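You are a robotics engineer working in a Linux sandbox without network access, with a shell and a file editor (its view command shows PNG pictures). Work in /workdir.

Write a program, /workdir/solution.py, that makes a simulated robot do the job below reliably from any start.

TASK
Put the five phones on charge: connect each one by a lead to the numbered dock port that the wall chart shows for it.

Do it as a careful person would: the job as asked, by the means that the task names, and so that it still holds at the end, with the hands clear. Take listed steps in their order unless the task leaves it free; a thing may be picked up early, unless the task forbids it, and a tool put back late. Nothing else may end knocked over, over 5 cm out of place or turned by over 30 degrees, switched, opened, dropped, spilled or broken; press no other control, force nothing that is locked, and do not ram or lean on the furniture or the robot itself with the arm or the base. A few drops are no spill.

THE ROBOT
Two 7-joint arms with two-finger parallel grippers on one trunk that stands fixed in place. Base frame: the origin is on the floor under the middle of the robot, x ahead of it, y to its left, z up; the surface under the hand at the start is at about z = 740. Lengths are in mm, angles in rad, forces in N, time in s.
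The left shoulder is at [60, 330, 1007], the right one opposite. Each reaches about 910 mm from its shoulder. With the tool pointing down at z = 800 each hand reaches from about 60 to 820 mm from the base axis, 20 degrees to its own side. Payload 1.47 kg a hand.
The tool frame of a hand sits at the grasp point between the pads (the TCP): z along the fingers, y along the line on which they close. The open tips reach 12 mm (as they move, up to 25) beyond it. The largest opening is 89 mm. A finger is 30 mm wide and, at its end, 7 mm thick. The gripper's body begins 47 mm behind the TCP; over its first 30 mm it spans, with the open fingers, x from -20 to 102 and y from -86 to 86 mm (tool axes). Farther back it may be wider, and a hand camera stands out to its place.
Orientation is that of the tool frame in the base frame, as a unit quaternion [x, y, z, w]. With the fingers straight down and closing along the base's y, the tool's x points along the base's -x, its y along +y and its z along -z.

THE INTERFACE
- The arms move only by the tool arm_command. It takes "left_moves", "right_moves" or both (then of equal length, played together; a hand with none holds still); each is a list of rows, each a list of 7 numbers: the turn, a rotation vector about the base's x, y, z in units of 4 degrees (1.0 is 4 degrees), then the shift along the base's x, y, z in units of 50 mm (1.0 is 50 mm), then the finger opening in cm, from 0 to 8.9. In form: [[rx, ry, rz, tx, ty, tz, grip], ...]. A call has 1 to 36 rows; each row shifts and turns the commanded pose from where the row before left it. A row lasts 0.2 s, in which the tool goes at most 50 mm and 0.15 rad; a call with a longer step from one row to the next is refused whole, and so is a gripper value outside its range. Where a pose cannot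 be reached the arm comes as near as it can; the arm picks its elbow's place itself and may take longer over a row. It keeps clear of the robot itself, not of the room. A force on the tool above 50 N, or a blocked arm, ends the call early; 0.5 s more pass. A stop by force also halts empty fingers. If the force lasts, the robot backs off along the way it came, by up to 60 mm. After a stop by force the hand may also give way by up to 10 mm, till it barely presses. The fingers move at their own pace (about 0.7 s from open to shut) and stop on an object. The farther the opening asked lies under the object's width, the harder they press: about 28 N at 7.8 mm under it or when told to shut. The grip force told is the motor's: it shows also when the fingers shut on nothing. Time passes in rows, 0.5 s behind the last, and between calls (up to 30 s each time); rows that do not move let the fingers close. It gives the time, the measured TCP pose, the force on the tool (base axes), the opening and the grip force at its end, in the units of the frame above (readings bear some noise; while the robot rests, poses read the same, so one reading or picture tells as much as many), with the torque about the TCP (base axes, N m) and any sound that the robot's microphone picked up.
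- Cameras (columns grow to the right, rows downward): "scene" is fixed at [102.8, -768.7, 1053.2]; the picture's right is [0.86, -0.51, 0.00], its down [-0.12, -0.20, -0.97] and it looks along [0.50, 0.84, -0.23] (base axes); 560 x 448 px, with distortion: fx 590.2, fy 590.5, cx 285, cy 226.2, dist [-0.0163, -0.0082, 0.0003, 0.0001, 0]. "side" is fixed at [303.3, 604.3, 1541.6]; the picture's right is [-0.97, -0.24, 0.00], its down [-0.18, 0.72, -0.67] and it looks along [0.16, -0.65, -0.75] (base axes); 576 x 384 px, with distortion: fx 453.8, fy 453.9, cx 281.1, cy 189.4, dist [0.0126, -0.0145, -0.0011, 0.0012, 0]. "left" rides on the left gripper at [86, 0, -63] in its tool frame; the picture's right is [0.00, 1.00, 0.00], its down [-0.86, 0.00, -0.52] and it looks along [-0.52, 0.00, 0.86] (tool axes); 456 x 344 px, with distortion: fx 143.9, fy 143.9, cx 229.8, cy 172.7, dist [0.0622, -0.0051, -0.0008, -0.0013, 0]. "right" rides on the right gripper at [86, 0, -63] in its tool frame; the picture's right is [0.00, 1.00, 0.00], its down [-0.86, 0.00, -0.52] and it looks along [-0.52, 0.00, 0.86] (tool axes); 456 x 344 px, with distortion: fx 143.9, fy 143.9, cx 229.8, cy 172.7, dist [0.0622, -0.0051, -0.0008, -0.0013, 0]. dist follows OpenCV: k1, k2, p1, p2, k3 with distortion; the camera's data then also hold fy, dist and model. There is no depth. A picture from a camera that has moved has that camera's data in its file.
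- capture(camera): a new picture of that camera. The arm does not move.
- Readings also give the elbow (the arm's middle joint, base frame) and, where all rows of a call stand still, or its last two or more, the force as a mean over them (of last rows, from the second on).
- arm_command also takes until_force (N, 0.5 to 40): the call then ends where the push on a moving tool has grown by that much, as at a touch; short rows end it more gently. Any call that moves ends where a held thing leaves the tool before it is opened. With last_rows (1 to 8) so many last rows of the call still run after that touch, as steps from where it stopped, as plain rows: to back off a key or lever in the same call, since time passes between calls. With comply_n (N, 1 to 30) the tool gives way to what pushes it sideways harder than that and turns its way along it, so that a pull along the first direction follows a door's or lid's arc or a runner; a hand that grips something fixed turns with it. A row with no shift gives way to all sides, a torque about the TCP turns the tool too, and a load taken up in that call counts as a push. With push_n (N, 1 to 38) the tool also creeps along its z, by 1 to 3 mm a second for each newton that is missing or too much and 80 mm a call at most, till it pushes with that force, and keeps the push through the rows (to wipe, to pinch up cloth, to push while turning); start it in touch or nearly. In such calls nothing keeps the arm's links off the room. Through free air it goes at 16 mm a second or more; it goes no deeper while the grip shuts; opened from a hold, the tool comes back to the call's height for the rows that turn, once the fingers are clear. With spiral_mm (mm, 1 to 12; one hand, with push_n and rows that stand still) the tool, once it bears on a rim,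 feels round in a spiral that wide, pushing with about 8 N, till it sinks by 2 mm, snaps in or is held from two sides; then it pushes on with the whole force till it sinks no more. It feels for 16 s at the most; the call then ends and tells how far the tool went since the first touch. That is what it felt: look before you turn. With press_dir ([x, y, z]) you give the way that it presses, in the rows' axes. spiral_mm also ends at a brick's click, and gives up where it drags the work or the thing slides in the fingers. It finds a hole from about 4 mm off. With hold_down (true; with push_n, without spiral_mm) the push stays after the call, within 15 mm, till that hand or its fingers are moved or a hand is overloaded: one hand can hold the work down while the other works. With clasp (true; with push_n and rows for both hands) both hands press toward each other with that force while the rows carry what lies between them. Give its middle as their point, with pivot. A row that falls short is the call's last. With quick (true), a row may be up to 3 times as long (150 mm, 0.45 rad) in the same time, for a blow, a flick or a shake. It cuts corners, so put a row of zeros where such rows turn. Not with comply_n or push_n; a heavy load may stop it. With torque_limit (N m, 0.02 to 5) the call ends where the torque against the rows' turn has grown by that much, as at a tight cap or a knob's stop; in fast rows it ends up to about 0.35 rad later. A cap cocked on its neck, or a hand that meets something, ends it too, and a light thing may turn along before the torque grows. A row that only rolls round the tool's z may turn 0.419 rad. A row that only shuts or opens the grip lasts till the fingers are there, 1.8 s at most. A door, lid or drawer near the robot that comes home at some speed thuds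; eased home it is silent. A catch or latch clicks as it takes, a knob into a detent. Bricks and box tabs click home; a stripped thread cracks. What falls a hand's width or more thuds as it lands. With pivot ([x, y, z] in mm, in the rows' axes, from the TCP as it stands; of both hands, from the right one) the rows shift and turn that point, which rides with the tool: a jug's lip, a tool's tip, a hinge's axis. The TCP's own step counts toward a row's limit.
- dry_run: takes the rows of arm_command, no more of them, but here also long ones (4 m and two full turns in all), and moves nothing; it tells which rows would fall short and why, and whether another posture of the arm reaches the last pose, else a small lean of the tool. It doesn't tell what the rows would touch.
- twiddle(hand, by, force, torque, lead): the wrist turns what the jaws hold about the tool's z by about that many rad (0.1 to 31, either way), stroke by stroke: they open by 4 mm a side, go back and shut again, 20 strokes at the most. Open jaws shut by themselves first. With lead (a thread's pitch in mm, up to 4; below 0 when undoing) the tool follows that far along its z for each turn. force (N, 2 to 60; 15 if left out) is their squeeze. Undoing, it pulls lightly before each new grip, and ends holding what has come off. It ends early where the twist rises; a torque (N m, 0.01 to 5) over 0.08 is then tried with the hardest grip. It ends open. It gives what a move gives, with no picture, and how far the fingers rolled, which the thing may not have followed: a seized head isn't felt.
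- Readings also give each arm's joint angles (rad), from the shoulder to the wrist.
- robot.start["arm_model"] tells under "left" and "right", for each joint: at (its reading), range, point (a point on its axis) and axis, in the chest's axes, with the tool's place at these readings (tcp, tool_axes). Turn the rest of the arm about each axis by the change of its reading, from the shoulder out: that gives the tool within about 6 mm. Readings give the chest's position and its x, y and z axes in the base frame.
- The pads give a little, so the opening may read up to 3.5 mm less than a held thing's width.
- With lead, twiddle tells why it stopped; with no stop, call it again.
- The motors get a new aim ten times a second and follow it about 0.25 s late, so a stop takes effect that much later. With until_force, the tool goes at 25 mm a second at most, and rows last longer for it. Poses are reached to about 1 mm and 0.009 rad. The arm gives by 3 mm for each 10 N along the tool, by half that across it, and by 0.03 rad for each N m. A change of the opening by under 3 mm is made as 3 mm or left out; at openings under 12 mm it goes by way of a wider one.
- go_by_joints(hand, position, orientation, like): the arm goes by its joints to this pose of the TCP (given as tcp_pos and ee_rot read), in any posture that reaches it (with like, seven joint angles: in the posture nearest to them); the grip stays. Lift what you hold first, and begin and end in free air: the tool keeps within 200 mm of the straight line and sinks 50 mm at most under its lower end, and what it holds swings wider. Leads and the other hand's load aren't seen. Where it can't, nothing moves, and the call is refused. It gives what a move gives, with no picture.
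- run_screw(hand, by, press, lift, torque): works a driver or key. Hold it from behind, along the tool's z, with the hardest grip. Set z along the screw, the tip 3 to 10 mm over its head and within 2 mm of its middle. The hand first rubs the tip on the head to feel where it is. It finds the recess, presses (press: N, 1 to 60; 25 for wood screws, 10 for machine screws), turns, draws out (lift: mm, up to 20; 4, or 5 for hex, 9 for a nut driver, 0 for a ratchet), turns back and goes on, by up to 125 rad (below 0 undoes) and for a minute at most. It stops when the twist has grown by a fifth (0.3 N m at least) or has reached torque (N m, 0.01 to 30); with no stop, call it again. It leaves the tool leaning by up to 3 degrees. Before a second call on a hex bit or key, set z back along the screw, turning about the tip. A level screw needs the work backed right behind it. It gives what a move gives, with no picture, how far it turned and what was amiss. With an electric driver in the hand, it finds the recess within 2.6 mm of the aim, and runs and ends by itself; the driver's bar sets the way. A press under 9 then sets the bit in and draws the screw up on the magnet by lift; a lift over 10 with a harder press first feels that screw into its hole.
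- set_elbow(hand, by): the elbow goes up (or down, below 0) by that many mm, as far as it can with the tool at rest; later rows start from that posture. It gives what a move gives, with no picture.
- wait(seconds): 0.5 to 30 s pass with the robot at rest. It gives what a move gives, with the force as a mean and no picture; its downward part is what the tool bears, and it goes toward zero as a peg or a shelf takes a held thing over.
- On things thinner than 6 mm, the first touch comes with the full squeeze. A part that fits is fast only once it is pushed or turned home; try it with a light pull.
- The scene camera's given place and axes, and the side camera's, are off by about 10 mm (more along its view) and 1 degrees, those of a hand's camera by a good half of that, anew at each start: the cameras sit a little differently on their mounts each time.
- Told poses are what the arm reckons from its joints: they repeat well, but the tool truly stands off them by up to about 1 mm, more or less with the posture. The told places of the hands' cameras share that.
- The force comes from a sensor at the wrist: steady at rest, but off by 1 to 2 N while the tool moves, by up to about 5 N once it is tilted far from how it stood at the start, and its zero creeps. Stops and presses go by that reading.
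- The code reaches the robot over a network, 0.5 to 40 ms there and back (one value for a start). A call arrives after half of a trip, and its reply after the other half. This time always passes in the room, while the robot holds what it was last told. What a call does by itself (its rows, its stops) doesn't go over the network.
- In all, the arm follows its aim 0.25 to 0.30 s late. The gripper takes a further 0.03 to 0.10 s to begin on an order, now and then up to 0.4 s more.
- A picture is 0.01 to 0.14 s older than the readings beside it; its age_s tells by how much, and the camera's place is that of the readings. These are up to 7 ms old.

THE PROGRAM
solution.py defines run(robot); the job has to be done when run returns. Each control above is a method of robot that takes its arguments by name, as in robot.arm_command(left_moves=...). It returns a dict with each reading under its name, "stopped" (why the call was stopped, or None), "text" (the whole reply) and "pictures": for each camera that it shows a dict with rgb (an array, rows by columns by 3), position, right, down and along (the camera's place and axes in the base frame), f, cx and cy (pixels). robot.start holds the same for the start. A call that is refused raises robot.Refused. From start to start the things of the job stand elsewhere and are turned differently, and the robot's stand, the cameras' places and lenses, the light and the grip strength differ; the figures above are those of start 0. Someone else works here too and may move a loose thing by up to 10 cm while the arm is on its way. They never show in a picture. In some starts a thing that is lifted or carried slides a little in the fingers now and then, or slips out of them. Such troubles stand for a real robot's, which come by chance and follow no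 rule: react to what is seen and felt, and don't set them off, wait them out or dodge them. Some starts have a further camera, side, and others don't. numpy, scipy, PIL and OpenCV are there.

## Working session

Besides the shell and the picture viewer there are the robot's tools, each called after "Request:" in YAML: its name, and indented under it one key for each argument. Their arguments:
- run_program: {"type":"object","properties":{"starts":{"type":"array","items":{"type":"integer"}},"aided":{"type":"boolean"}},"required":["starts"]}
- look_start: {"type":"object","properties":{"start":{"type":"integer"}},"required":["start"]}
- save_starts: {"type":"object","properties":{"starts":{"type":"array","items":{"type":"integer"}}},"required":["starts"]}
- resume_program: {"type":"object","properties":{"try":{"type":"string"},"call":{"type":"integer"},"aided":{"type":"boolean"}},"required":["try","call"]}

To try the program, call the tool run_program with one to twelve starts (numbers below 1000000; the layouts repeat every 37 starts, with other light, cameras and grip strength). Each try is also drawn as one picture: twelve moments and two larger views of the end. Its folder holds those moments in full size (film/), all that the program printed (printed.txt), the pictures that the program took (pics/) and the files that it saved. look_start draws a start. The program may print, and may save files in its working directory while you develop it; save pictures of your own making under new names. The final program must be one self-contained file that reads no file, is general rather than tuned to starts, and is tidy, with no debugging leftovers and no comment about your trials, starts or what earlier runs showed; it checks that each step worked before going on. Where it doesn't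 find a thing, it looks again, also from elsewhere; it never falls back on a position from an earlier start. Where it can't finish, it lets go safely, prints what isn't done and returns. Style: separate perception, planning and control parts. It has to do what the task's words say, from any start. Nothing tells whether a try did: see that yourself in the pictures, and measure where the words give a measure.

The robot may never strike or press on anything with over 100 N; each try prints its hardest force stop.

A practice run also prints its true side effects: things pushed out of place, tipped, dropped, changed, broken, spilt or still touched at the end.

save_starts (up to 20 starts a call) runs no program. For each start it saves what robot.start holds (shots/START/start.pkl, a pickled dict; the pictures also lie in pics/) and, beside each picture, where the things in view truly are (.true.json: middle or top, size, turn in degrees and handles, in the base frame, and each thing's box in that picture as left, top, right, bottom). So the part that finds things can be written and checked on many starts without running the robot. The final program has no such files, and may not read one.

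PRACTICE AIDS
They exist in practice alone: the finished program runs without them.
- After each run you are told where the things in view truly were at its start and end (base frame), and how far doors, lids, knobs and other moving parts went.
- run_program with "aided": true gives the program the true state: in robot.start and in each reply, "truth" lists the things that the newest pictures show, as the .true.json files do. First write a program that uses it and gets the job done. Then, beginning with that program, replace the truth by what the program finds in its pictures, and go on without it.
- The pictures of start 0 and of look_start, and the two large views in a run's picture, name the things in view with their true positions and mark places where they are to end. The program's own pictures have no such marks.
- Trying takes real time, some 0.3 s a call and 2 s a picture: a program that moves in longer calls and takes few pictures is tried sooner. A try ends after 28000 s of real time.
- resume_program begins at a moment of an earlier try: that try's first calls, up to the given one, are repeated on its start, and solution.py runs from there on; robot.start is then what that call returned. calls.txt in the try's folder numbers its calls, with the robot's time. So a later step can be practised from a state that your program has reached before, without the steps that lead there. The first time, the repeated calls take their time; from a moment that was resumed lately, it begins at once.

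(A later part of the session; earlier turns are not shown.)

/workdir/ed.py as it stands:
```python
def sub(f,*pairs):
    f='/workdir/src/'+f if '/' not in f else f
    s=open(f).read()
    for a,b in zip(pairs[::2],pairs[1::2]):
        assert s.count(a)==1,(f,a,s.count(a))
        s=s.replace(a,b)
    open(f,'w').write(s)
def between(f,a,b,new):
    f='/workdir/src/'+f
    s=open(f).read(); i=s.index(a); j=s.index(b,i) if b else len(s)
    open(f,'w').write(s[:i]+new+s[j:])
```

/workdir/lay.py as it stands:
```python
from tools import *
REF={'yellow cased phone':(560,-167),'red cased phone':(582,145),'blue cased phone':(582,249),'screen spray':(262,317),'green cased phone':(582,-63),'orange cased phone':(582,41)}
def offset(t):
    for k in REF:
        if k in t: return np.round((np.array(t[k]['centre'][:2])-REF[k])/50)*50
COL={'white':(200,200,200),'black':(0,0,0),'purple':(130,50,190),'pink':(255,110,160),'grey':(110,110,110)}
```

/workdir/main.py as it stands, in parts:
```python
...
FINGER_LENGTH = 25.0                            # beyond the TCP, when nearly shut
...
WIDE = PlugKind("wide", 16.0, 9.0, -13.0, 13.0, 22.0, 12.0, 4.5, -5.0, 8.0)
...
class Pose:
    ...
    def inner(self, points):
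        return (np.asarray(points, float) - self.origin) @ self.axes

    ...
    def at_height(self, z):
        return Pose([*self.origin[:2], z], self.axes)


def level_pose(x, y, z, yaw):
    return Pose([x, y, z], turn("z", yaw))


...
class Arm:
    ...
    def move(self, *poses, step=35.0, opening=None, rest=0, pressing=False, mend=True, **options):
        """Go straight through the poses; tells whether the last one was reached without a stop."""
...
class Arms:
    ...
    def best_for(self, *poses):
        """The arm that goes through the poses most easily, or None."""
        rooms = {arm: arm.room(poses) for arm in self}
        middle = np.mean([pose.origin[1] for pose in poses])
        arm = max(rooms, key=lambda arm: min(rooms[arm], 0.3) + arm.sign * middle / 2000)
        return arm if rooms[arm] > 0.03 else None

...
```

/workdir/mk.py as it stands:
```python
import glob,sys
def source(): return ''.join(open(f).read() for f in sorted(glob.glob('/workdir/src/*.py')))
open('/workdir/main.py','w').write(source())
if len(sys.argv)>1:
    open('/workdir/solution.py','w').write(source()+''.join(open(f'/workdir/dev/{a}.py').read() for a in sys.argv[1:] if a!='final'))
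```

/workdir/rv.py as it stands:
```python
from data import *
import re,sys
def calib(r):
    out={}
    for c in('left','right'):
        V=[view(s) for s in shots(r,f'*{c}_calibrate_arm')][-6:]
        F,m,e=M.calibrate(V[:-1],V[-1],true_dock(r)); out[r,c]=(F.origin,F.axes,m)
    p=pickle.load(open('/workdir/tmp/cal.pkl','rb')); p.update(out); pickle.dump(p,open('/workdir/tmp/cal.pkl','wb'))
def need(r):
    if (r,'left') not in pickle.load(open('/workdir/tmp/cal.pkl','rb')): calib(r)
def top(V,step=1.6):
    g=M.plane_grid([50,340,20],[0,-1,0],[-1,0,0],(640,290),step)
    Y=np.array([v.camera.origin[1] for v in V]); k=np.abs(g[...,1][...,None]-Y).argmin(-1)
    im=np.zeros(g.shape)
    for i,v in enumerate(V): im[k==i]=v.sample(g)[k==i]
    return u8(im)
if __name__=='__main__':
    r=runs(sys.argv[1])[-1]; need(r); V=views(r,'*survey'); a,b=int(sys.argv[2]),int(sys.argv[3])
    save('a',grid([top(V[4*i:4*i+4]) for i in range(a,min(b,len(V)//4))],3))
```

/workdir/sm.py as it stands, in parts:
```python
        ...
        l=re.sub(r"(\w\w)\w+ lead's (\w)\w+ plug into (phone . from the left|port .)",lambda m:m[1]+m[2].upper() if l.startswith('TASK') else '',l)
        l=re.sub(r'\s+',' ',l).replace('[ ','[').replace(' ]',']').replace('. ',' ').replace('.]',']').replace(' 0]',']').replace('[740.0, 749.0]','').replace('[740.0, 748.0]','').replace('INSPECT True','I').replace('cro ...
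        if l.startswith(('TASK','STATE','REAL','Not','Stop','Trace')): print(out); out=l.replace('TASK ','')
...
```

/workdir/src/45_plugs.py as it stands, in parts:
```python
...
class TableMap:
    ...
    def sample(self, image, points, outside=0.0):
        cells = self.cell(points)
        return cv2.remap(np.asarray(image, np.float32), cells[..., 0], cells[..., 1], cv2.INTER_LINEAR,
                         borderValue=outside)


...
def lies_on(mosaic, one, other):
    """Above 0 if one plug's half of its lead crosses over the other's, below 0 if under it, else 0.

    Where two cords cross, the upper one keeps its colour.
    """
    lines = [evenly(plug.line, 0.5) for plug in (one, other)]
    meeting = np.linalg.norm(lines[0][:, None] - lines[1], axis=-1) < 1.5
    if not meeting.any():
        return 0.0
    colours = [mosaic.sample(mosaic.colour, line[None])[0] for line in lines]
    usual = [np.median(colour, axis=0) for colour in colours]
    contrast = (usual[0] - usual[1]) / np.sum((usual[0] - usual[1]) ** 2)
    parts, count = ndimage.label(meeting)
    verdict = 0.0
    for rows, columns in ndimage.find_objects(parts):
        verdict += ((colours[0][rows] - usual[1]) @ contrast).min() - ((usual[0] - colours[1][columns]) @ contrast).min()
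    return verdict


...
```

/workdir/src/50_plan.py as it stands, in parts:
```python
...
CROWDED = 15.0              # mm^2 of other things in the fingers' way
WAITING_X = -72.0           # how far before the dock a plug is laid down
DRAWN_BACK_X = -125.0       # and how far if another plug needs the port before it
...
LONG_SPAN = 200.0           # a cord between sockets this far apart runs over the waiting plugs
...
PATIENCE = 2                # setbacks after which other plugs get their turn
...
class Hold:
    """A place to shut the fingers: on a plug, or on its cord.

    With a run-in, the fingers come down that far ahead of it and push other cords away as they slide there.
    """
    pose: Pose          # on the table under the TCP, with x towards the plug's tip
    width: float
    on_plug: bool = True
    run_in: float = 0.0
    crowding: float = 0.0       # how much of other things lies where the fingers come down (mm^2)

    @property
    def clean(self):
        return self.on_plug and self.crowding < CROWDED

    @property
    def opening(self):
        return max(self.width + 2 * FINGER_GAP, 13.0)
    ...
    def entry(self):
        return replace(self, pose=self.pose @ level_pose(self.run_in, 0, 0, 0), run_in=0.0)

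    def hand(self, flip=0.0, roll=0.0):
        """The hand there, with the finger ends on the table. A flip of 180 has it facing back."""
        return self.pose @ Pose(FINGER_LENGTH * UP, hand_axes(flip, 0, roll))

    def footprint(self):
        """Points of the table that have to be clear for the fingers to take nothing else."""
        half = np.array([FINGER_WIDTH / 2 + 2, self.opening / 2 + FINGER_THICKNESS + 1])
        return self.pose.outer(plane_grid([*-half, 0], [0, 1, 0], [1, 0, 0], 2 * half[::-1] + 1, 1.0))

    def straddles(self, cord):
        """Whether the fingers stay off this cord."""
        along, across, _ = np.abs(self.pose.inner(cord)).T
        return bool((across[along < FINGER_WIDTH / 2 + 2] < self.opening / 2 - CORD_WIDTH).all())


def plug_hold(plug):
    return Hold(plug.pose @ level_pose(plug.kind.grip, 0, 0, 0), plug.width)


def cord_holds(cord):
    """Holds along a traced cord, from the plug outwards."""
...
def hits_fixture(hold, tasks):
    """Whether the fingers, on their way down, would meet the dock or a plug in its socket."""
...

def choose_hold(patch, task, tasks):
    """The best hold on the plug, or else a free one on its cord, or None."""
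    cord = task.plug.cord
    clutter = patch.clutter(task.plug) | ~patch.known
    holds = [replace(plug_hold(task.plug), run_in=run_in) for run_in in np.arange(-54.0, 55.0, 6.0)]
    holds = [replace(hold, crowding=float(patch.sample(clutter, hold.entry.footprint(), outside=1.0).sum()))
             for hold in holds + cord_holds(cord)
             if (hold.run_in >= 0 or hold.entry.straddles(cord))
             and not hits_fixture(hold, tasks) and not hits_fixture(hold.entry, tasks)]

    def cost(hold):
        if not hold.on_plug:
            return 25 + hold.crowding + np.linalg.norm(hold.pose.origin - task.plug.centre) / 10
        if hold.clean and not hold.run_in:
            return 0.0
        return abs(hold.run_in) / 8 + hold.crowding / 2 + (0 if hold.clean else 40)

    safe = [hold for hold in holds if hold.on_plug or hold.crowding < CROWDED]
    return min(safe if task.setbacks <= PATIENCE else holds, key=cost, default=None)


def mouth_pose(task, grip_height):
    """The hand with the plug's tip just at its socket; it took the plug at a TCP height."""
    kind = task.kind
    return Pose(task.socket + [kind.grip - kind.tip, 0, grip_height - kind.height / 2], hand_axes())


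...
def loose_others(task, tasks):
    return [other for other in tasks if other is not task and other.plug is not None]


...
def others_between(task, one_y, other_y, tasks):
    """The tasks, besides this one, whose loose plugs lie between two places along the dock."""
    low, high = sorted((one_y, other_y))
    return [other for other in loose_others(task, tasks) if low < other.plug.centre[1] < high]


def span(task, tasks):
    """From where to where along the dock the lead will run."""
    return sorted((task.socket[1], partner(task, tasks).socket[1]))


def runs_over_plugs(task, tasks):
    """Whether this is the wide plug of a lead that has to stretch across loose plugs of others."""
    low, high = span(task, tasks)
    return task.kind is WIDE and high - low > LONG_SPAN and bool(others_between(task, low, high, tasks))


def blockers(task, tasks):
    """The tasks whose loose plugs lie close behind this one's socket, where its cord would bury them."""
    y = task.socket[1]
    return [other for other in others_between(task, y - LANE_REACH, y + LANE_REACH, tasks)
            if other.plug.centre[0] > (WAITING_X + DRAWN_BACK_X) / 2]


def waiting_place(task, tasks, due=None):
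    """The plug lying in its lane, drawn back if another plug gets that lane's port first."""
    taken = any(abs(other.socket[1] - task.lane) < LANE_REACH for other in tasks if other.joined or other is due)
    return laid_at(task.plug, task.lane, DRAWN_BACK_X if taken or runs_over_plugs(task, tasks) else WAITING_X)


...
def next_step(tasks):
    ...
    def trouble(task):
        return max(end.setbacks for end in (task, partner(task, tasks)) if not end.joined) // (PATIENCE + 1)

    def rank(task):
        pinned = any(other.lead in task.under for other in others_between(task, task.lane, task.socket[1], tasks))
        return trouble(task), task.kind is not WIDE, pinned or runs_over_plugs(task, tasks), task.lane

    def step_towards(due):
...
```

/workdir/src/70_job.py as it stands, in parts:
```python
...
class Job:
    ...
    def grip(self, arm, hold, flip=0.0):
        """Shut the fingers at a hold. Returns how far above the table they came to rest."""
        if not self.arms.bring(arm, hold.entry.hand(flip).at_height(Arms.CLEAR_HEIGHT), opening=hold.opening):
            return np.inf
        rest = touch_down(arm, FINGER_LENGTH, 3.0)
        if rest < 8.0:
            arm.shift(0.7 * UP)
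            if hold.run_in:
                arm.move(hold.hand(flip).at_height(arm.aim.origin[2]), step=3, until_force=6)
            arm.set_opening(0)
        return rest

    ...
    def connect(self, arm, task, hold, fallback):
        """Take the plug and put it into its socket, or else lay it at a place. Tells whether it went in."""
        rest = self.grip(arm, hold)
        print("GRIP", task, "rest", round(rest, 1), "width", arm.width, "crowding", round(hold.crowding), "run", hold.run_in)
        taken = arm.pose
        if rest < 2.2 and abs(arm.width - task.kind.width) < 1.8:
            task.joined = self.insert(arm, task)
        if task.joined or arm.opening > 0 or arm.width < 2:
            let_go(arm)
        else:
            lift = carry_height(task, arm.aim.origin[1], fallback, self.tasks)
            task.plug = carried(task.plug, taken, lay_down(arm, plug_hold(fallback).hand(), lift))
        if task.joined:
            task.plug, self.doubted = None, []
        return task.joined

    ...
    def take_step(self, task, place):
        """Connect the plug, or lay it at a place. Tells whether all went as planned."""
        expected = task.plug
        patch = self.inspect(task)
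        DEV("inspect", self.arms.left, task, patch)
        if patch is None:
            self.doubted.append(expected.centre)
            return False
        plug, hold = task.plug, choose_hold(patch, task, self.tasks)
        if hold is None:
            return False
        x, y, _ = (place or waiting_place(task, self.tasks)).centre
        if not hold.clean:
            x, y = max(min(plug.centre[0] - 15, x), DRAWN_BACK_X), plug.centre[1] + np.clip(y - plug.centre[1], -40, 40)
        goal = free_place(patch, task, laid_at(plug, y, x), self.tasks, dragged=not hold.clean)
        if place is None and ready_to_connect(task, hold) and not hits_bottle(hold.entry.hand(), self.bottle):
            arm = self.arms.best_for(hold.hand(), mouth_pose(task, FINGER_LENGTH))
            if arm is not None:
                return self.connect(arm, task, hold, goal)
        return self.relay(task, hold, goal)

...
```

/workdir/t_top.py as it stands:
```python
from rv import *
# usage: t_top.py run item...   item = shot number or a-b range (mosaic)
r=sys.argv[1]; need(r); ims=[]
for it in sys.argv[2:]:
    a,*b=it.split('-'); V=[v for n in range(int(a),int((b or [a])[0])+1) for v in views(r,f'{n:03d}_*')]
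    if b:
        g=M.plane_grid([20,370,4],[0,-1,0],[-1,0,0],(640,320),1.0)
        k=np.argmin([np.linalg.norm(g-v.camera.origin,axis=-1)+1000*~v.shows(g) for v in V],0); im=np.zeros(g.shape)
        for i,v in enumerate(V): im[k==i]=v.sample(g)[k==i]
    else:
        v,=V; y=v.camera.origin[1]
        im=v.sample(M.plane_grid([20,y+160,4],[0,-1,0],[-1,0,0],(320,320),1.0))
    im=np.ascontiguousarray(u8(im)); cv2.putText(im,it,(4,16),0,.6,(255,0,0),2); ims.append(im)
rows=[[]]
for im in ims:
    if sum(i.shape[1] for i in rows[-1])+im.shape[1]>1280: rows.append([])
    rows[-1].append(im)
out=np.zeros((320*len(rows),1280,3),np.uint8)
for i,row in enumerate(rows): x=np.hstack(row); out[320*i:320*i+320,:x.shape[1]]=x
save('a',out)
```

View /workdir/tmp/a.png

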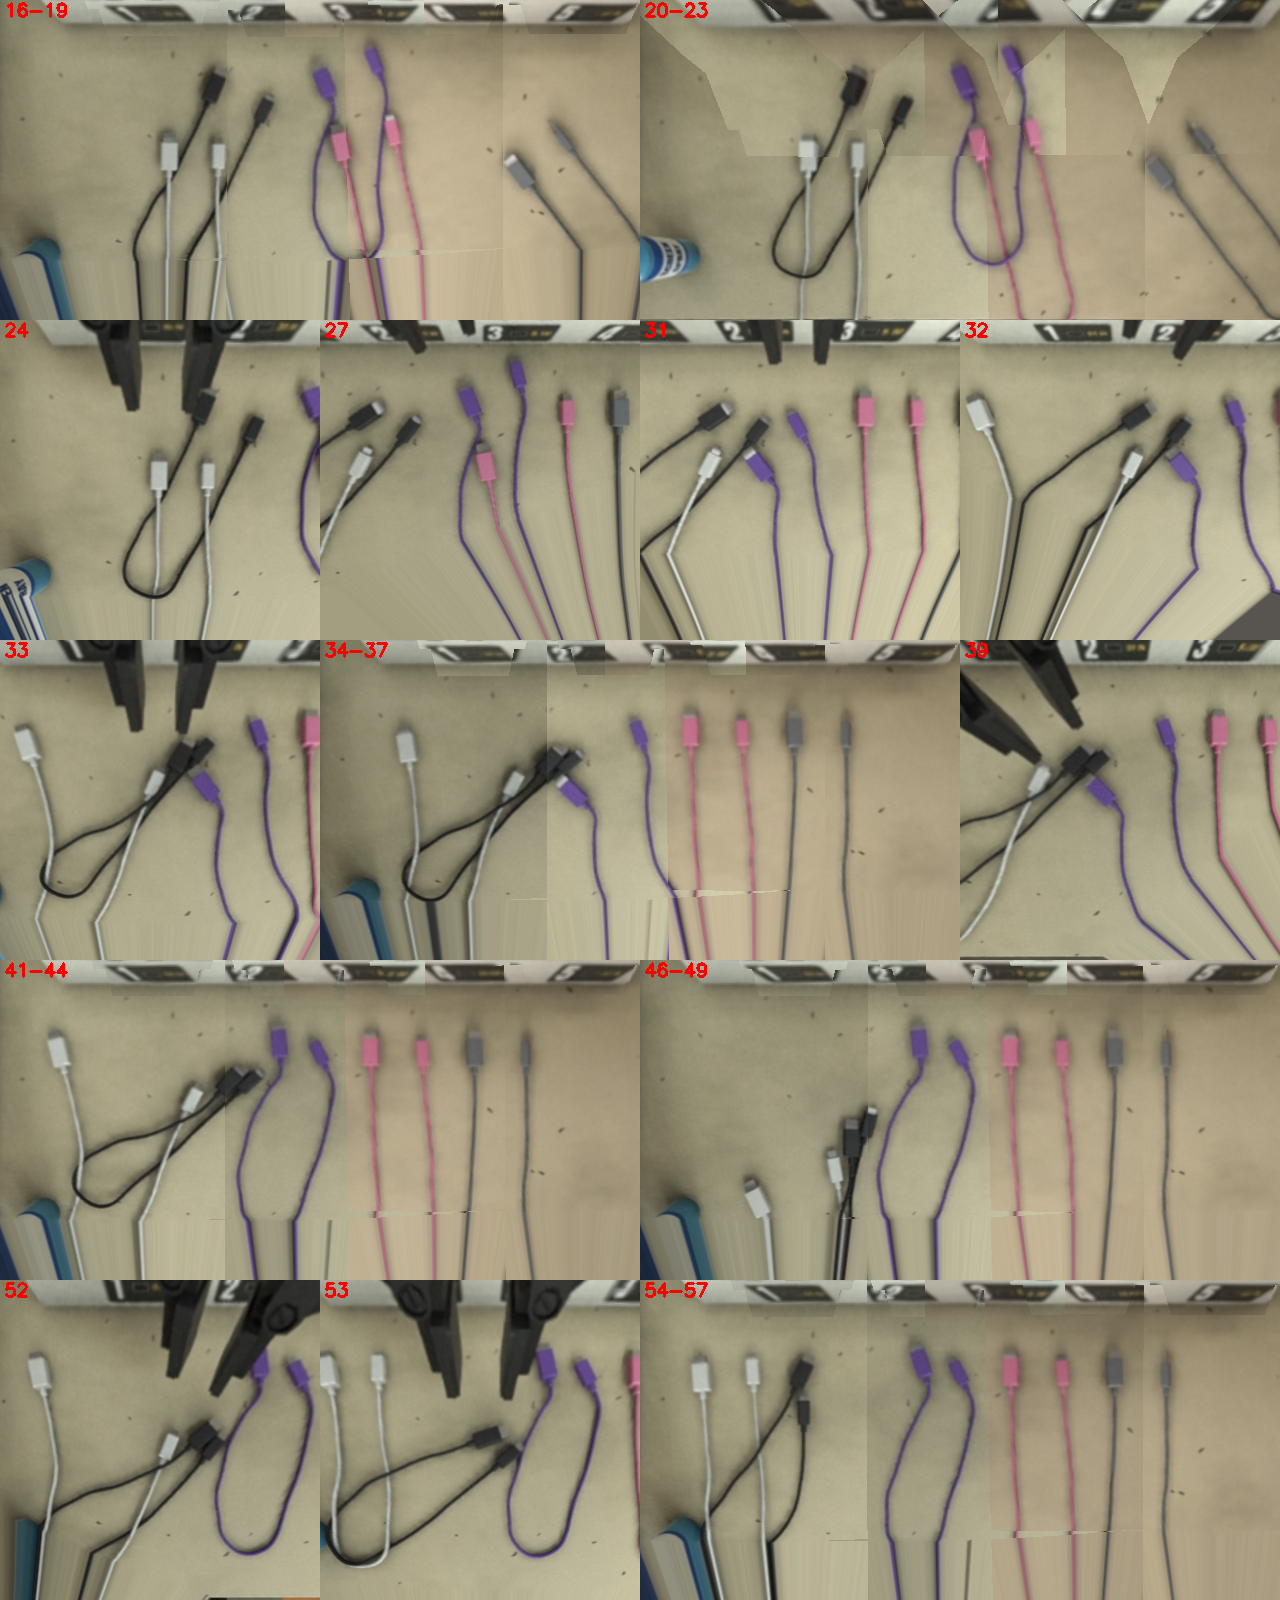

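```bash
cd /workdir && python t_top.py 020_start101 16-19 20-23 37-40 45 46 48 49 50-53 55-58 64 66 68 69 73 74 75-78
```

```text
(no output)
```

View /workdir/tmp/a.png

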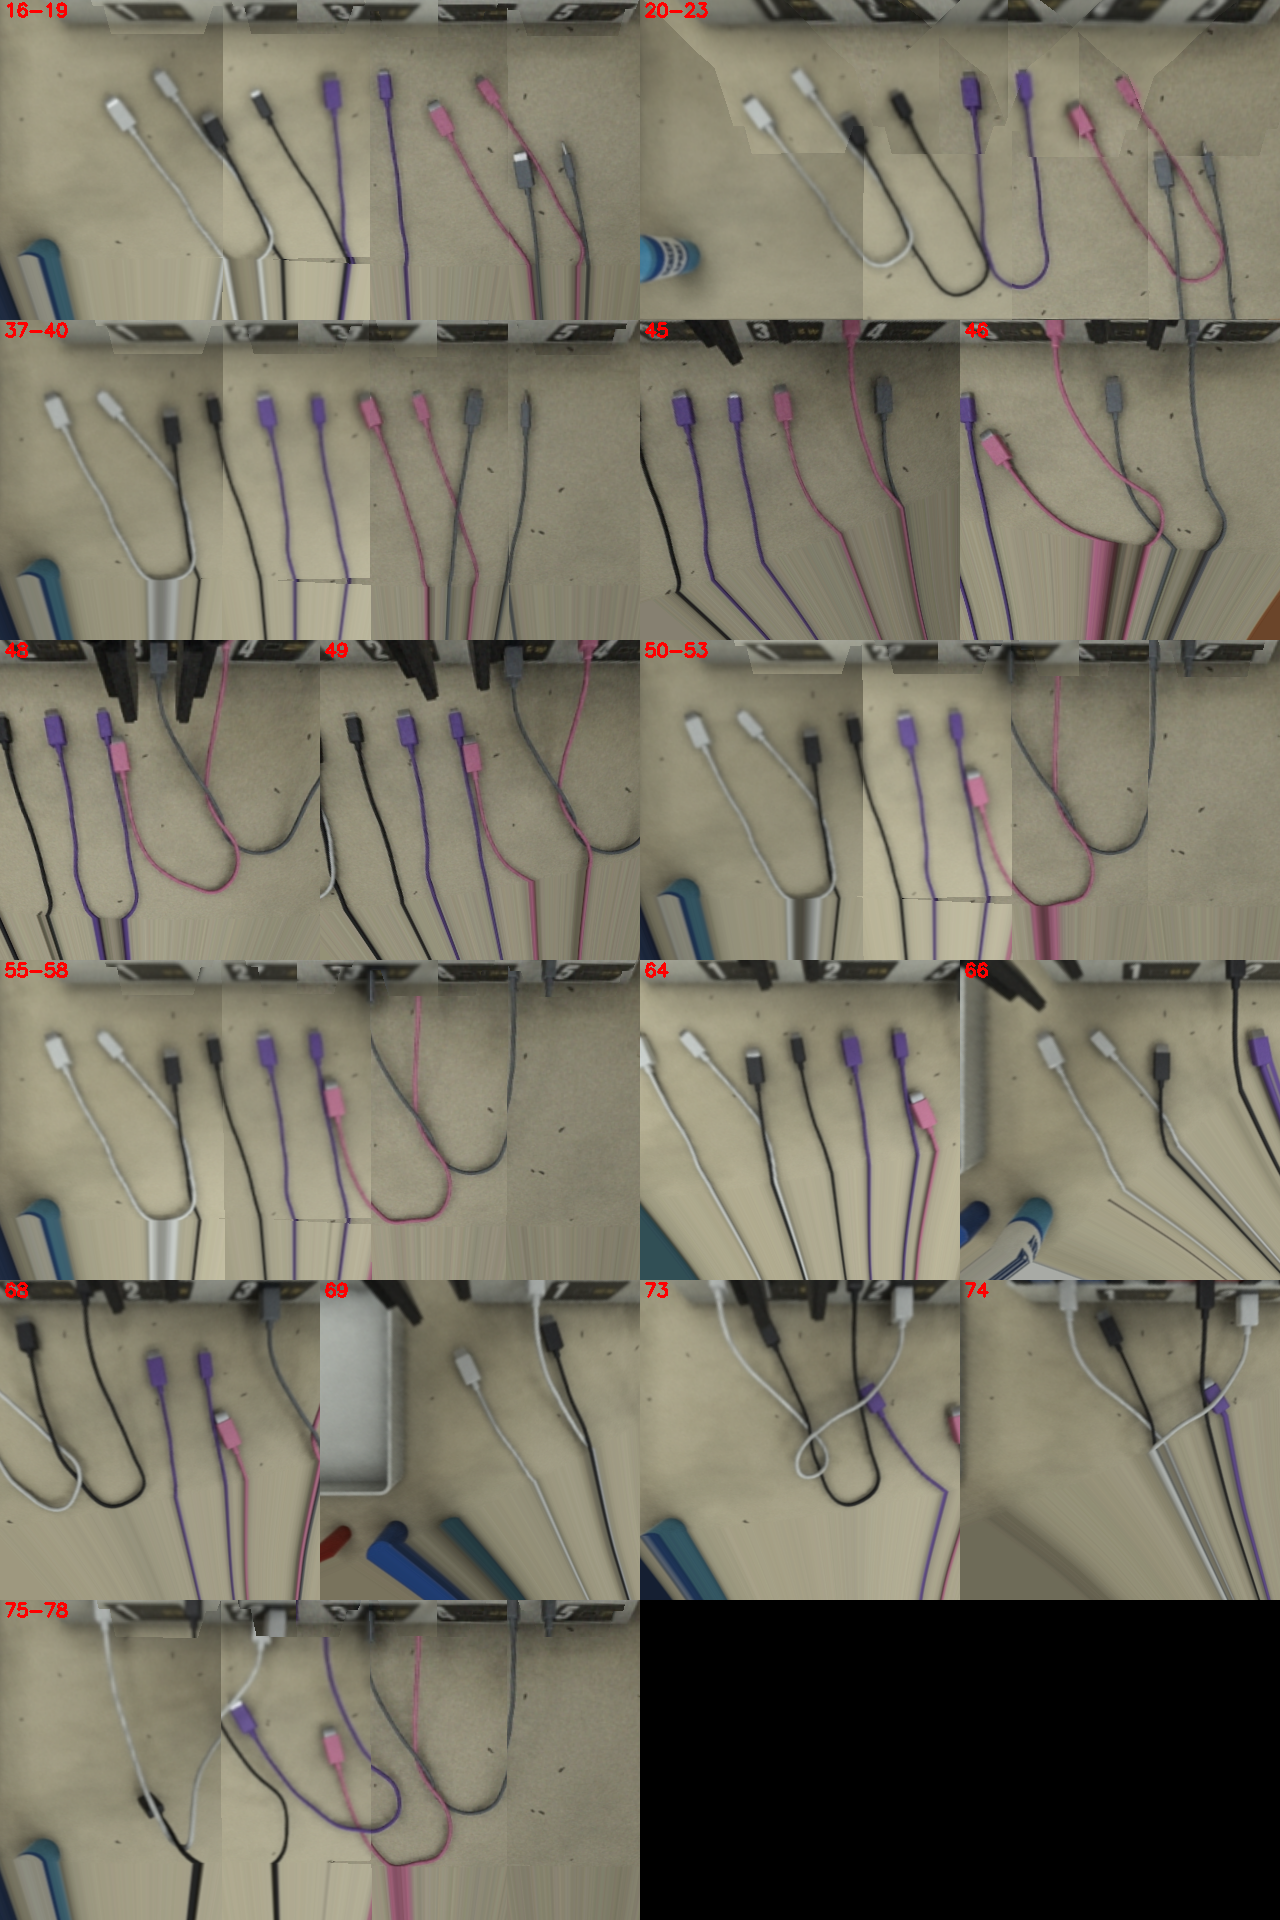

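```bash
cd /workdir && cat > e1.py <<'EOF'
from ed import *
sub('45_plugs.py',
'''    Where two cords cross, the upper one keeps its colour.
''','''    Where two cords cross, the upper one keeps its colour. The crossings nearest to the plugs count most.
''',
'''        verdict += ((colours[0][rows] - usual[1]) @ contrast).min() - ((usual[0] - colours[1][columns]) @ contrast).min()
''','''        kept = ((colours[0][rows] - usual[1]) @ contrast).min() - ((usual[0] - colours[1][columns]) @ contrast).min()
        verdict += np.clip(kept, -0.7, 0.7) * np.interp(0.5 * min(rows.start, columns.start), [20, 100], [4, 1])
''','''    parts, count = ndimage.label(meeting)
    verdict = 0.0
    for rows, columns in ndimage.find_objects(parts):''','''    verdict = 0.0
    for rows, columns in ndimage.find_objects(ndimage.label(meeting)[0]):''')
sub('50_plan.py',
'''    With a run-in, the fingers come down that far ahead of it and push other cords away as they slide there.
''','''    With a run-in, the fingers come down at its first pose and push other cords away as they slide along it.
''',
'    run_in: float = 0.0\n','    run_in: tuple = ()\n',
'''        return replace(self, pose=self.pose @ level_pose(self.run_in, 0, 0, 0), run_in=0.0)
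''','''        return self.way[0]

    @property
    def way(self):
        return [replace(self, pose=pose, run_in=()) for pose in (*self.run_in, self.pose)]
''',
'''        pinned = any(other.lead in task.under for other in others_between(task, task.lane, task.socket[1], tasks))
        return trouble(task), task.kind is not WIDE, pinned or runs_over_plugs(task, tasks), task.lane
''','''        return trouble(task), task.kind is not WIDE, has_to_wait(task, tasks), task.lane
''',
'taken or runs_over_plugs(task, tasks)','taken or has_to_wait(task, tasks)')
between('50_plan.py','\n    def straddles','\n\ndef plug_hold','')
between('50_plan.py','def runs_over_plugs','def blockers','''def has_to_wait(task, tasks):
    """Whether this is a wide plug whose lead would stretch across loose plugs, or wind round a loose lead."""
    low, high = span(task, tasks)
    passed = [other for other in loose_others(task, tasks)
              if other.kind is WIDE and (other.lane - task.lane) * (task.socket[1] - other.lane) > 0]
    return task.kind is WIDE and (any(other.lead in task.under for other in passed)
                                  or high - low > LONG_SPAN and bool(others_between(task, low, high, tasks)))


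''')
between('50_plan.py','def choose_hold','def mouth_pose','''def run_ins(plug, tasks):
    """The ways on which open fingers can slide to a plug: from ahead of it, and astride its cord."""
    hold = plug_hold(plug)
    ahead, behind = ([hold.pose @ level_pose(way * distance, 0, 0, 0) for distance in range(6, most, 6)]
                     for way, most in ((1, 55), (-1, 25)))
    ways = [] if hits_fixture(hold, tasks) else [()]
    for poses in (ahead, behind + [other.pose for other in cord_holds(plug.cord)]) if ways else ():
        for count, pose in enumerate(poses):
            if hits_fixture(replace(hold, pose=pose), tasks) or pose.axes[:, 0] @ hold.pose.axes[:, 0] < 0.4:
                break
            ways.append(tuple(poses[count::-2]))
    return ways


def choose_hold(patch, task, tasks):
    """The best hold on the plug, or else a free one on its cord, or None."""
    clutter = patch.clutter(task.plug) | ~patch.known
    holds = [replace(plug_hold(task.plug), run_in=run_in) for run_in in run_ins(task.plug, tasks)]
    holds += [hold for hold in cord_holds(task.plug.cord) if not hits_fixture(hold, tasks)]
    holds = [replace(hold, crowding=float(patch.sample(clutter, hold.entry.footprint(), outside=1.0).sum()))
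             for hold in holds]

    def cost(hold):
        far = np.linalg.norm(hold.entry.pose.origin - plug_hold(task.plug).pose.origin)
        if hold.clean:
            return far / 8 + hold.crowding / 2 if hold.run_in else 0.0
        return far / 8 + (45 + hold.crowding / 2 if hold.on_plug else 30 + hold.crowding)

    safe = [hold for hold in holds if hold.on_plug or hold.crowding < CROWDED]
    return min(safe if task.setbacks <= PATIENCE else holds, key=cost, default=None)


''')
sub('70_job.py',
'''                arm.move(hold.hand(flip).at_height(arm.aim.origin[2]), step=3, until_force=6)
''','''                arm.move(*(part.hand(flip).at_height(arm.aim.origin[2]) for part in hold.way[1:]), step=4, until_force=6)
''',
'''round(hold.crowding), "run", hold.run_in)
        taken''','''round(hold.crowding), "run", hold.pose.inner(hold.entry.pose.origin)[:2])
        taken''',
'''round(hold.crowding), "run", hold.run_in)
            if''','''round(hold.crowding), "run", hold.pose.inner(hold.entry.pose.origin)[:2])
            if''',
'''            x, y = max(min(plug.centre[0] - 15, x), DRAWN_BACK_X), plug.centre[1] + np.clip(y - plug.centre[1], -40, 40)
''','''            x = np.clip(plug.centre[0] - 15, DRAWN_BACK_X, WAITING_X)
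            y = np.clip(y, plug.centre[1] - 40, plug.centre[1] + 40)
''',
'arm = self.arms.best_for(hold.hand(), mouth_pose(task, FINGER_LENGTH))','arm = self.arms.best_for(hold.entry.hand(), hold.hand(), mouth_pose(task, FINGER_LENGTH))')
sub('/workdir/sm.py',".replace('None','')",".replace('None','').replace('run [0]','').replace('run [-0]','').replace(' c 0 ',' ')")
EOF
python e1.py && python mk.py && python t_under.py '019*' '020_start10*' && python t_plan.py
```

```text
26 pu/bl pi/gr 1.0 | blW:puW -1.3 blS:puW -0.7 blS:puS -3.5 piW:grW 0.7 piS:grW 0.7
27 wh/bl gr/pi 0.8 | whW:blW 0.7 piW:grW -0.3
31 pi/pu 0.8 | puW:piW -0.5 puS:piW -0.5
34 pi/pu 0.8 | puW:piW -0.7 puS:piW -0.7
6 gr/pi 0.8 | piS:grW -0.7
10 wh/bl pu/pi 0.8 | whW:blW 2.0 whW:blS -0.7 whS:blS 1.7 puW:piW 0.7 puS:piW 0.7
14  0.8 |
20 pu/bl 0.9 | blW:puW -0.6 blS:puW -2.1 blS:puS -0.7
21 bl/wh pu/pi 0.9 | whS:blW -2.2 puW:piW 0.6
22 pu/bl 0.8 | blW:puW -0.7 blW:puS -0.0 blS:puW -1.9 blS:puS -0.5
10 wh/bl pu/pi 0.8 | whW:blW 1.7 whW:blS -0.7 whS:blS 1.9 puW:piW 0.7 puS:piW 0.7
27 wh/bl gr/pi 0.8 | whW:blW 0.7 piW:grW -0.6
26 pu/bl pi/gr [18 3s] whw whs puw pus/blW blw bls piw pis/grW | grR piS piW grW blS puS blW puW whS whW
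27 wh/bl gr/pi [21 5s] grw@-72,-139/piS~4 whw whs blw@-98,207 bls puw pus piw pis grr@-72,-162 grw | grR piS grW piW puS blS puW blW whS whW
31 pi/pu [21 3s] piw@-72,-16/puS whw whs grw grr puw@-72,97 pus blw bls pis piw | grR piS piW grW puS blS puW blW whS whW
34 pi/pu [21 2s] piw@-72,-16/puS~7 grw grr blw bls puw pus pis whw whs piw | grR piS piW grW puS blS puW blW whS whW
6 gr/pi [20 3s] piw pis grw grr whw whs blw bls puw pus | grR piS grW piW puS blS puW blW whS whW
10 wh/bl pu/pi [21 3s] whs@-72,188/blW whw whs pis blw grw puw@-125,102 pus@-98,52/piW bls grr piw | grR piS piW grW puS blS puW blW whS whW
14  [18 1s] grw grr puw pus whw whs blw bls | grR piS piW grW puS blS puW blW whS whW
20 pu/bl [19 3s] blw@-98,210 bls puw pus piw pis grw grr whw | grR piS piW grW puS blS puW blW whS whW
21 bl/wh pu/pi [21 5s] blw@-125,114/whS whw whs blw piw@-72,-8 pis grw grr bls puw pus | grR piS piW grW puS blS puW blW whS whW
22 pu/bl [20 2s] piw pis grw whw whs blw grr bls pus puw | grR piS piW grW puS blS puW blW whS whW
10 wh/bl pu/pi [21 3s] whs@-72,189/blW whw whs pis blw grw puw@-125,102 pus@-98,52/piW bls grr piw | grR piS piW grW puS blS puW blW whS whW
27 wh/bl gr/pi [21 5s] grw@-72,-142/piS whw whs blw@-98,207 bls puw pus piw pis grw grr | grR piS grW piW puS blS puW blW whS whW
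```

```bash
cd /workdir && python mk.py dbg wrap && ls runs | tr '\n' ' '; ls shots | tr '\n' ' '; cat data.py | head -40
```

```text
003_start0 004_start0 005_start0 006_start0 007_start0 008_start0 009_start0 009_start7 010_start10 011_start58 011_start61 011_start63 011_start68 011_start69 011_start71 012_start0 012_start11 012_start18 012_start3 013_start0 013_start11 013_start18 013_start3 014_start1 014_start2 014_start21 014_start32 015_start10 015_start2 015_start21 015_start22 015_start24 015_start26 016_start10 016_start21 016_start24 016_start26 017_start10 017_start21 017_start31 017_start34 018_start34 019_start100 019_start101 019_start105 019_start108 019_start80 019_start84 019_start88 019_start94 019_start95 019_start96 020_start10 020_start101 020_start21 020_start34 0 1 10 11 12 13 14 15 16 17 18 19 2 20 21 22 23 24 25 26 27 28 29 3 30 31 32 33 34 35 36 4 5 6 7 8 9 from lay import *; import main as M, os
from main import Pose, Rotation, hand_axes, View, level_pose
np.set_printoptions(suppress=True,linewidth=220,precision=2)
I=Pose(np.zeros(3),np.eye(3))
def view(s,frame=I,mount=np.zeros(6)):
    c=s['cam']; st=s['state']; v=View(s['pic'],Pose(st[c+'_tcp_pos'],Rotation.from_quat(st[c+'_ee_rot']).as_matrix()),st[c+'_width'],frame,mount); v.shot=s; return v
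def runs(p): return [os.path.basename(d) for d in sorted(glob.glob('/workdir/runs/'+p))]
def true_dock(run): 
    o=offset(truth(int(run.split('start')[1])%37)); return level_pose(498+o[0],-11+o[1],740,0)
def cal(r,c):
    o,a,m=pickle.load(open('/workdir/tmp/cal.pkl','rb'))[r,c]; return Pose(o,a),m
def views(r,pat): return [view(s,*cal(r,s['cam'])) for s in shots(r,pat) if s['cam']!='scene']
u8=lambda im:np.clip(im,0,255).astype(np.uint8)
def plugs_true(r,s):
    D=true_dock(r); o={}
    for t in s['truth'] or []:
        if t['name'].endswith('plug'):
            k,c,_=t['name'].split(); o[c,k]=(D.inner(t['centre']),M.wrap(t['yaw']+90),t['tilt'],t['foot_top_z'])
    return o
```

Request:
run_program:
  starts: [10,101,24,26,0,2]
  aided: true

```text
start 10: the program ran to its end; ended at 1141 s after 670 calls; force stops 0; side effects: none; picture: runs/021_start10/film.png
truly, at the start (base frame, mm): white charging lead middle [348.0, 118.0, 743.0]; wide white plug middle [463.0, 141.0, 745.0], turned -91.0 degrees; slim white plug middle [461.0, 92.0, 744.0], turned -91.0 degrees; black charging lead middle [416.0, 121.0, 743.0]; wide black plug middle [530.0, 96.0, 744.0], turned -113.0 degrees; slim black plug middle [508.0, 46.0, 744.0], turned -115.0 degrees; purple charging lead middle [436.0, -43.0, 743.0]; wide purple plug middle [536.0, -15.0, 744.0], turned -68.0 degrees; slim purple plug middle [556.0, -65.0, 744.0], turned -68.0 degrees; pink charging lead middle [367.0, -84.0, 742.0]; wide pink plug middle [473.0, -31.0, 744.0], turned -77.0 degrees; slim pink plug middle [485.0, -84.0, 744.0], turned -77.0 degrees; grey charging lead middle [371.0, -303.0, 742.0]; wide grey plug middle [445.0, -212.0, 744.0], turned -53.0 degrees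; round grey plug middle [482.0, -253.0, 744.0], turned -53.0 degrees; screen spray middle [362.0, 267.0, 793.0], turned -90.0 degrees
truly, at the end (base frame, mm): white charging lead middle [488.0, 122.0, 760.0]; wide white plug middle [584.0, 43.0, 760.0], turned -90.0 degrees; slim white plug middle [588.0, 199.0, 789.0], turned -88.0 degrees; black charging lead middle [471.0, 138.0, 751.0]; wide black plug middle [572.0, 149.0, 744.0], turned -112.0 degrees; slim black plug middle [588.0, 95.0, 788.0], turned -91.0 degrees; purple charging lead middle [483.0, 85.0, 761.0]; wide purple plug middle [584.0, 147.0, 760.0], turned -89.0 degrees; slim purple plug middle [588.0, -9.0, 789.0], turned -90.0 degrees; pink charging lead middle [493.0, -169.0, 758.0]; wide pink plug middle [584.0, -268.0, 760.0], turned -91.0 degrees; slim pink plug middle [588.0, -113.0, 789.0], turned -90.0 degrees; grey charging lead middle [484.0, -161.0, 753.0]; wide grey plug middle [584.0, -61.0, 760.0], turned -89.0 degrees; round grey plug middle [591.0, -217.0, 789.0], turned -90.0 degrees; swab tube middle [362.0, 433.0, 780.0], turned -90.0 degrees

start 101: the program ran to its end; ended at 939 s after 524 calls; force stops 0; side effects: none; picture: runs/021_start101/film.png
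truly, at the start (base frame, mm): white charging lead middle [376.0, 148.0, 743.0]; wide white plug middle [453.0, 238.0, 744.0], turned -54.0 degrees; slim white plug middle [483.0, 193.0, 744.0], turned -54.0 degrees; black charging lead middle [349.0, 65.0, 743.0]; wide black plug middle [436.0, 144.0, 745.0], turned -61.0 degrees; slim black plug middle [461.0, 97.0, 744.0], turned -62.0 degrees; purple charging lead middle [363.0, -12.0, 742.0]; wide purple plug middle [474.0, 28.0, 744.0], turned -84.0 degrees; slim purple plug middle [480.0, -26.0, 744.0], turned -84.0 degrees; pink charging lead middle [363.0, -165.0, 742.0]; wide pink plug middle [447.0, -83.0, 744.0], turned -62.0 degrees; slim pink plug middle [475.0, -129.0, 744.0], turned -56.0 degrees; grey charging lead middle [285.0, -205.0, 742.0]; wide grey plug middle [395.0, -165.0, 744.0], turned -79.0 degrees; round grey plug middle [406.0, -209.0, 744.0], turned -76.0 degrees; screen spray middle [312.0, 317.0, 793.0], turned -90.0 degrees
truly, at the end (base frame, mm): white charging lead middle [437.0, 112.0, 747.0]; wide white plug middle [510.0, 234.0, 744.0], turned -73.0 degrees; slim white plug middle [517.0, 140.0, 744.0], turned -29.0 degrees; black charging lead middle [472.0, 19.0, 767.0]; wide black plug middle [534.0, -114.0, 760.0], turned -91.0 degrees; slim black plug middle [536.0, 144.0, 788.0], turned -87.0 degrees; purple charging lead middle [430.0, 104.0, 755.0]; wide purple plug middle [534.0, 197.0, 760.0], turned -90.0 degrees; slim purple plug middle [538.0, 41.0, 789.0], turned -90.0 degrees; pink charging lead middle [440.0, -134.0, 757.0]; wide pink plug middle [534.0, -219.0, 760.0], turned -91.0 degrees; slim pink plug middle [538.0, -63.0, 788.0], turned -90.0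 degrees; grey charging lead middle [433.0, -108.0, 753.0]; wide grey plug middle [534.0, -11.0, 760.0], turned -89.0 degrees; round grey plug middle [541.0, -167.0, 789.0], turned -90.0 degrees; swab tube middle [312.0, 483.0, 780.0], turned -90.0 degrees

start 24: the program ran to its end; ended at 706 s after 408 calls; force stops 0; side effects: none; picture: runs/021_start24/film.png
truly, at the start (base frame, mm): white charging lead middle [303.0, 404.0, 742.0]; wide white plug middle [421.0, 403.0, 744.0], turned -104.0 degrees; slim white plug middle [408.0, 350.0, 744.0], turned -104.0 degrees; black charging lead middle [317.0, 223.0, 742.0]; wide black plug middle [419.0, 281.0, 744.0], turned -74.0 degrees; slim black plug middle [434.0, 229.0, 744.0], turned -74.0 degrees; purple charging lead middle [344.0, 93.0, 743.0]; wide purple plug middle [455.0, 131.0, 744.0], turned -85.0 degrees; slim purple plug middle [461.0, 77.0, 744.0], turned -84.0 degrees; pink charging lead middle [272.0, 110.0, 742.0]; wide pink plug middle [375.0, 167.0, 744.0], turned -74.0 degrees; slim pink plug middle [390.0, 115.0, 744.0], turned -75.0 degrees; grey charging lead middle [309.0, -84.0, 742.0]; wide grey plug middle [424.0, -59.0, 744.0], turned -91.0 degrees; round grey plug middle [427.0, -113.0, 744.0], turned -91.0 degrees; yellow cased phone middle [560.0, -67.0, 789.0], turned -90.0 degrees
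truly, at the end (base frame, mm): white charging lead middle [399.0, 290.0, 759.0]; wide white plug middle [483.0, 193.0, 760.0], turned -91.0 degrees; slim white plug middle [488.0, 349.0, 789.0], turned -90.0 degrees; black charging lead middle [415.0, 117.0, 763.0]; wide black plug middle [484.0, -15.0, 760.0], turned -90.0 degrees; slim black plug middle [487.0, 245.0, 789.0], turned -88.0 degrees; purple charging lead middle [392.0, -19.0, 758.0]; wide purple plug middle [483.0, -118.0, 760.0], turned -93.0 degrees; slim purple plug middle [488.0, 37.0, 789.0], turned -90.0 degrees; pink charging lead middle [377.0, 216.0, 757.0]; wide pink plug middle [484.0, 297.0, 760.0], turned -90.0 degrees; slim pink plug middle [486.0, 142.0, 788.0], turned -92.0 degrees; grey charging lead middle [384.0, -12.0, 754.0]; wide grey plug middle [484.0, 89.0, 760.0], turned -89.0 degrees; round grey plug middle [492.0, -67.0, 789.0], turned -90.0 degrees; dust brush middle [262.0, 530.0, 784.0], turned -90.0 degrees

start 26: the program ran to its end; ended at 835 s after 469 calls; force stops 0; side effects: none; picture: runs/021_start26/film.png
truly, at the start (base frame, mm): white charging lead middle [259.0, 96.0, 742.0]; wide white plug middle [372.0, 129.0, 744.0], turned -87.0 degrees; slim white plug middle [375.0, 75.0, 744.0], turned -87.0 degrees; black charging lead middle [253.0, -88.0, 742.0]; wide black plug middle [370.0, -87.0, 744.0], turned -103.0 degrees; slim black plug middle [358.0, -140.0, 744.0], turned -103.0 degrees; purple charging lead middle [333.0, -108.0, 745.0]; wide purple plug middle [437.0, -57.0, 744.0], turned -77.0 degrees; slim purple plug middle [449.0, -110.0, 744.0], turned -77.0 degrees; pink charging lead middle [327.0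, -212.0, 743.0]; wide pink plug middle [439.0, -175.0, 744.0], turned -86.0 degrees; slim pink plug middle [443.0, -229.0, 744.0], turned -86.0 degrees; grey charging lead middle [266.0, -239.0, 742.0]; wide grey plug middle [379.0, -209.0, 744.0], turned -89.0 degrees; round grey plug middle [385.0, -263.0, 744.0], turned -89.0 degrees; blue cased phone middle [582.0, 149.0, 789.0], turned -90.0 degrees
truly, at the end (base frame, mm): white charging lead middle [393.0, 74.0, 759.0]; wide white plug middle [484.0, -7.0, 760.0], turned -90.0 degrees; slim white plug middle [488.0, 149.0, 789.0], turned -89.0 degrees; black charging lead middle [378.0, 15.0, 757.0]; wide black plug middle [484.0, 97.0, 759.0], turned -89.0 degrees; slim black plug middle [487.0, -58.0, 789.0], turned -91.0 degrees; purple charging lead middle [414.0, -81.0, 766.0]; wide purple plug middle [484.0, -215.0, 760.0], turned -91.0 degrees; slim purple plug middle [488.0, 45.0, 789.0], turned -89.0 degrees; pink charging lead middle [404.0, -237.0, 763.0]; wide pink plug middle [483.0, -318.0, 760.0], turned -94.0 degrees; slim pink plug middle [487.0, -163.0, 788.0], turned -89.0 degrees; grey charging lead middle [377.0, -193.0, 758.0]; wide grey plug middle [484.0, -111.0, 760.0], turned -90.0 degrees; round grey plug middle [491.0, -267.0, 789.0], turned -90.0 degrees; white caddy middle [447.0, 367.0, 753.0], turned -90.0 degrees

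start 0: the program ran to its end; ended at 986 s after 575 calls; force stops 1, the hardest at 60 N; side effects: none; picture: runs/021_start0/film.png
truly, at the start (base frame, mm): white charging lead middle [311.0, 241.0, 743.0]; wide white plug middle [423.0, 270.0, 744.0], turned -85.0 degrees; slim white plug middle [426.0, 218.0, 744.0], turned -97.0 degrees; black charging lead middle [311.0, 187.0, 743.0]; wide black plug middle [427.0, 170.0, 744.0], turned -106.0 degrees; slim black plug middle [407.0, 120.0, 744.0], turned -110.0 degrees; purple charging lead middle [302.0, 41.0, 742.0]; wide purple plug middle [419.0, 25.0, 744.0], turned -111.0 degrees; slim purple plug middle [399.0, -26.0, 744.0], turned -111.0 degrees; pink charging lead middle [334.0, -109.0, 742.0]; wide pink plug middle [447.0, -76.0, 744.0], turned -87.0 degrees; slim pink plug middle [450.0, -130.0, 744.0], turned -87.0 degrees; grey charging lead middle [267.0, -177.0, 742.0]; wide grey plug middle [383.0, -153.0, 744.0], turned -91.0 degrees; round grey plug middle [385.0, -207.0, 744.0], turned -91.0 degrees; yellow cased phone middle [560.0, -167.0, 789.0], turned -90.0 degrees
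truly, at the end (base frame, mm): white charging lead middle [384.0, 141.0, 762.0]; wide white plug middle [359.0, 218.0, 746.0], turned -142.0 degrees; slim white plug middle [432.0, 241.0, 746.0], turned 109.0 degrees; black charging lead middle [403.0, 136.0, 757.0]; wide black plug middle [394.0, -59.0, 753.0], turned -35.0 degrees; slim black plug middle [464.0, 241.0, 794.0], turned -124.0 degrees; purple charging lead middle [381.0, 126.0, 757.0]; wide purple plug middle [484.0, 197.0, 760.0], turned -90.0 degrees; slim purple plug middle [487.0, 42.0, 789.0], turned -91.0 degrees; pink charging lead middle [394.0, -117.0, 756.0]; wide pink plug middle [483.0, -218.0, 760.0], turned -92.0 degrees; slim pink plug middle [488.0, -62.0, 789.0], turned -90.0 degrees; grey charging lead middle [384.0, -111.0, 752.0]; wide grey plug middle [484.0, -11.0, 760.0], turned -88.0 degrees; round grey plug middle [491.0, -167.0, 789.0], turned -90.0 degrees; swab tube middle [262.0, 483.0, 780.0], turned -90.0 degrees

start 2: the program ran to its end; ended at 743 s after 424 calls; force stops 0; side effects: none; picture: runs/021_start2/film.png
truly, at the start (base frame, mm): white charging lead middle [310.0, 102.0, 743.0]; wide white plug middle [422.0, 154.0, 744.0], turned -77.0 degrees; slim white plug middle [421.0, 99.0, 744.0], turned -81.0 degrees; black charging lead middle [272.0, 35.0, 743.0]; wide black plug middle [389.0, 37.0, 744.0], turned -100.0 degrees; slim black plug middle [379.0, -16.0, 744.0], turned -105.0 degrees; purple charging lead middle [336.0, -72.0, 743.0]; wide purple plug middle [444.0, -26.0, 744.0], turned -76.0 degrees; slim purple plug middle [453.0, -80.0, 744.0], turned -80.0 degrees; pink charging lead middle [273.0,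 -130.0, 743.0]; wide pink plug middle [382.0, -155.0, 745.0], turned -124.0 degrees; slim pink plug middle [367.0, -210.0, 744.0], turned -117.0 degrees; grey charging lead middle [257.0, -275.0, 742.0]; wide grey plug middle [375.0, -263.0, 744.0], turned -97.0 degrees; round grey plug middle [372.0, -317.0, 744.0], turned -97.0 degrees; yellow cased phone middle [560.0, -267.0, 789.0], turned -90.0 degrees
truly, at the end (base frame, mm): white charging lead middle [420.0, 24.0, 766.0]; wide white plug middle [484.0, -7.0, 760.0], turned -90.0 degrees; slim white plug middle [488.0, 149.0, 789.0], turned -89.0 degrees; black charging lead middle [423.0, -78.0, 762.0]; wide black plug middle [484.0, -214.0, 760.0], turned -92.0 degrees; slim black plug middle [488.0, 45.0, 789.0], turned -89.0 degrees; purple charging lead middle [414.0, -38.0, 760.0]; wide purple plug middle [484.0, 97.0, 760.0], turned -89.0 degrees; slim purple plug middle [487.0, -59.0, 789.0], turned -88.0 degrees; pink charging lead middle [413.0, -202.0, 760.0]; wide pink plug middle [484.0, -318.0, 760.0], turned -91.0 degrees; slim pink plug middle [487.0, -165.0, 788.0], turned -81.0 degrees; grey charging lead middle [381.0, -194.0, 752.0]; wide grey plug middle [484.0, -111.0, 760.0], turned -90.0 degrees; round grey plug middle [492.0, -267.0, 789.0], turned -90.0 degrees; white caddy middle [447.0, 367.0, 753.0], turned -90.0 degrees
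```

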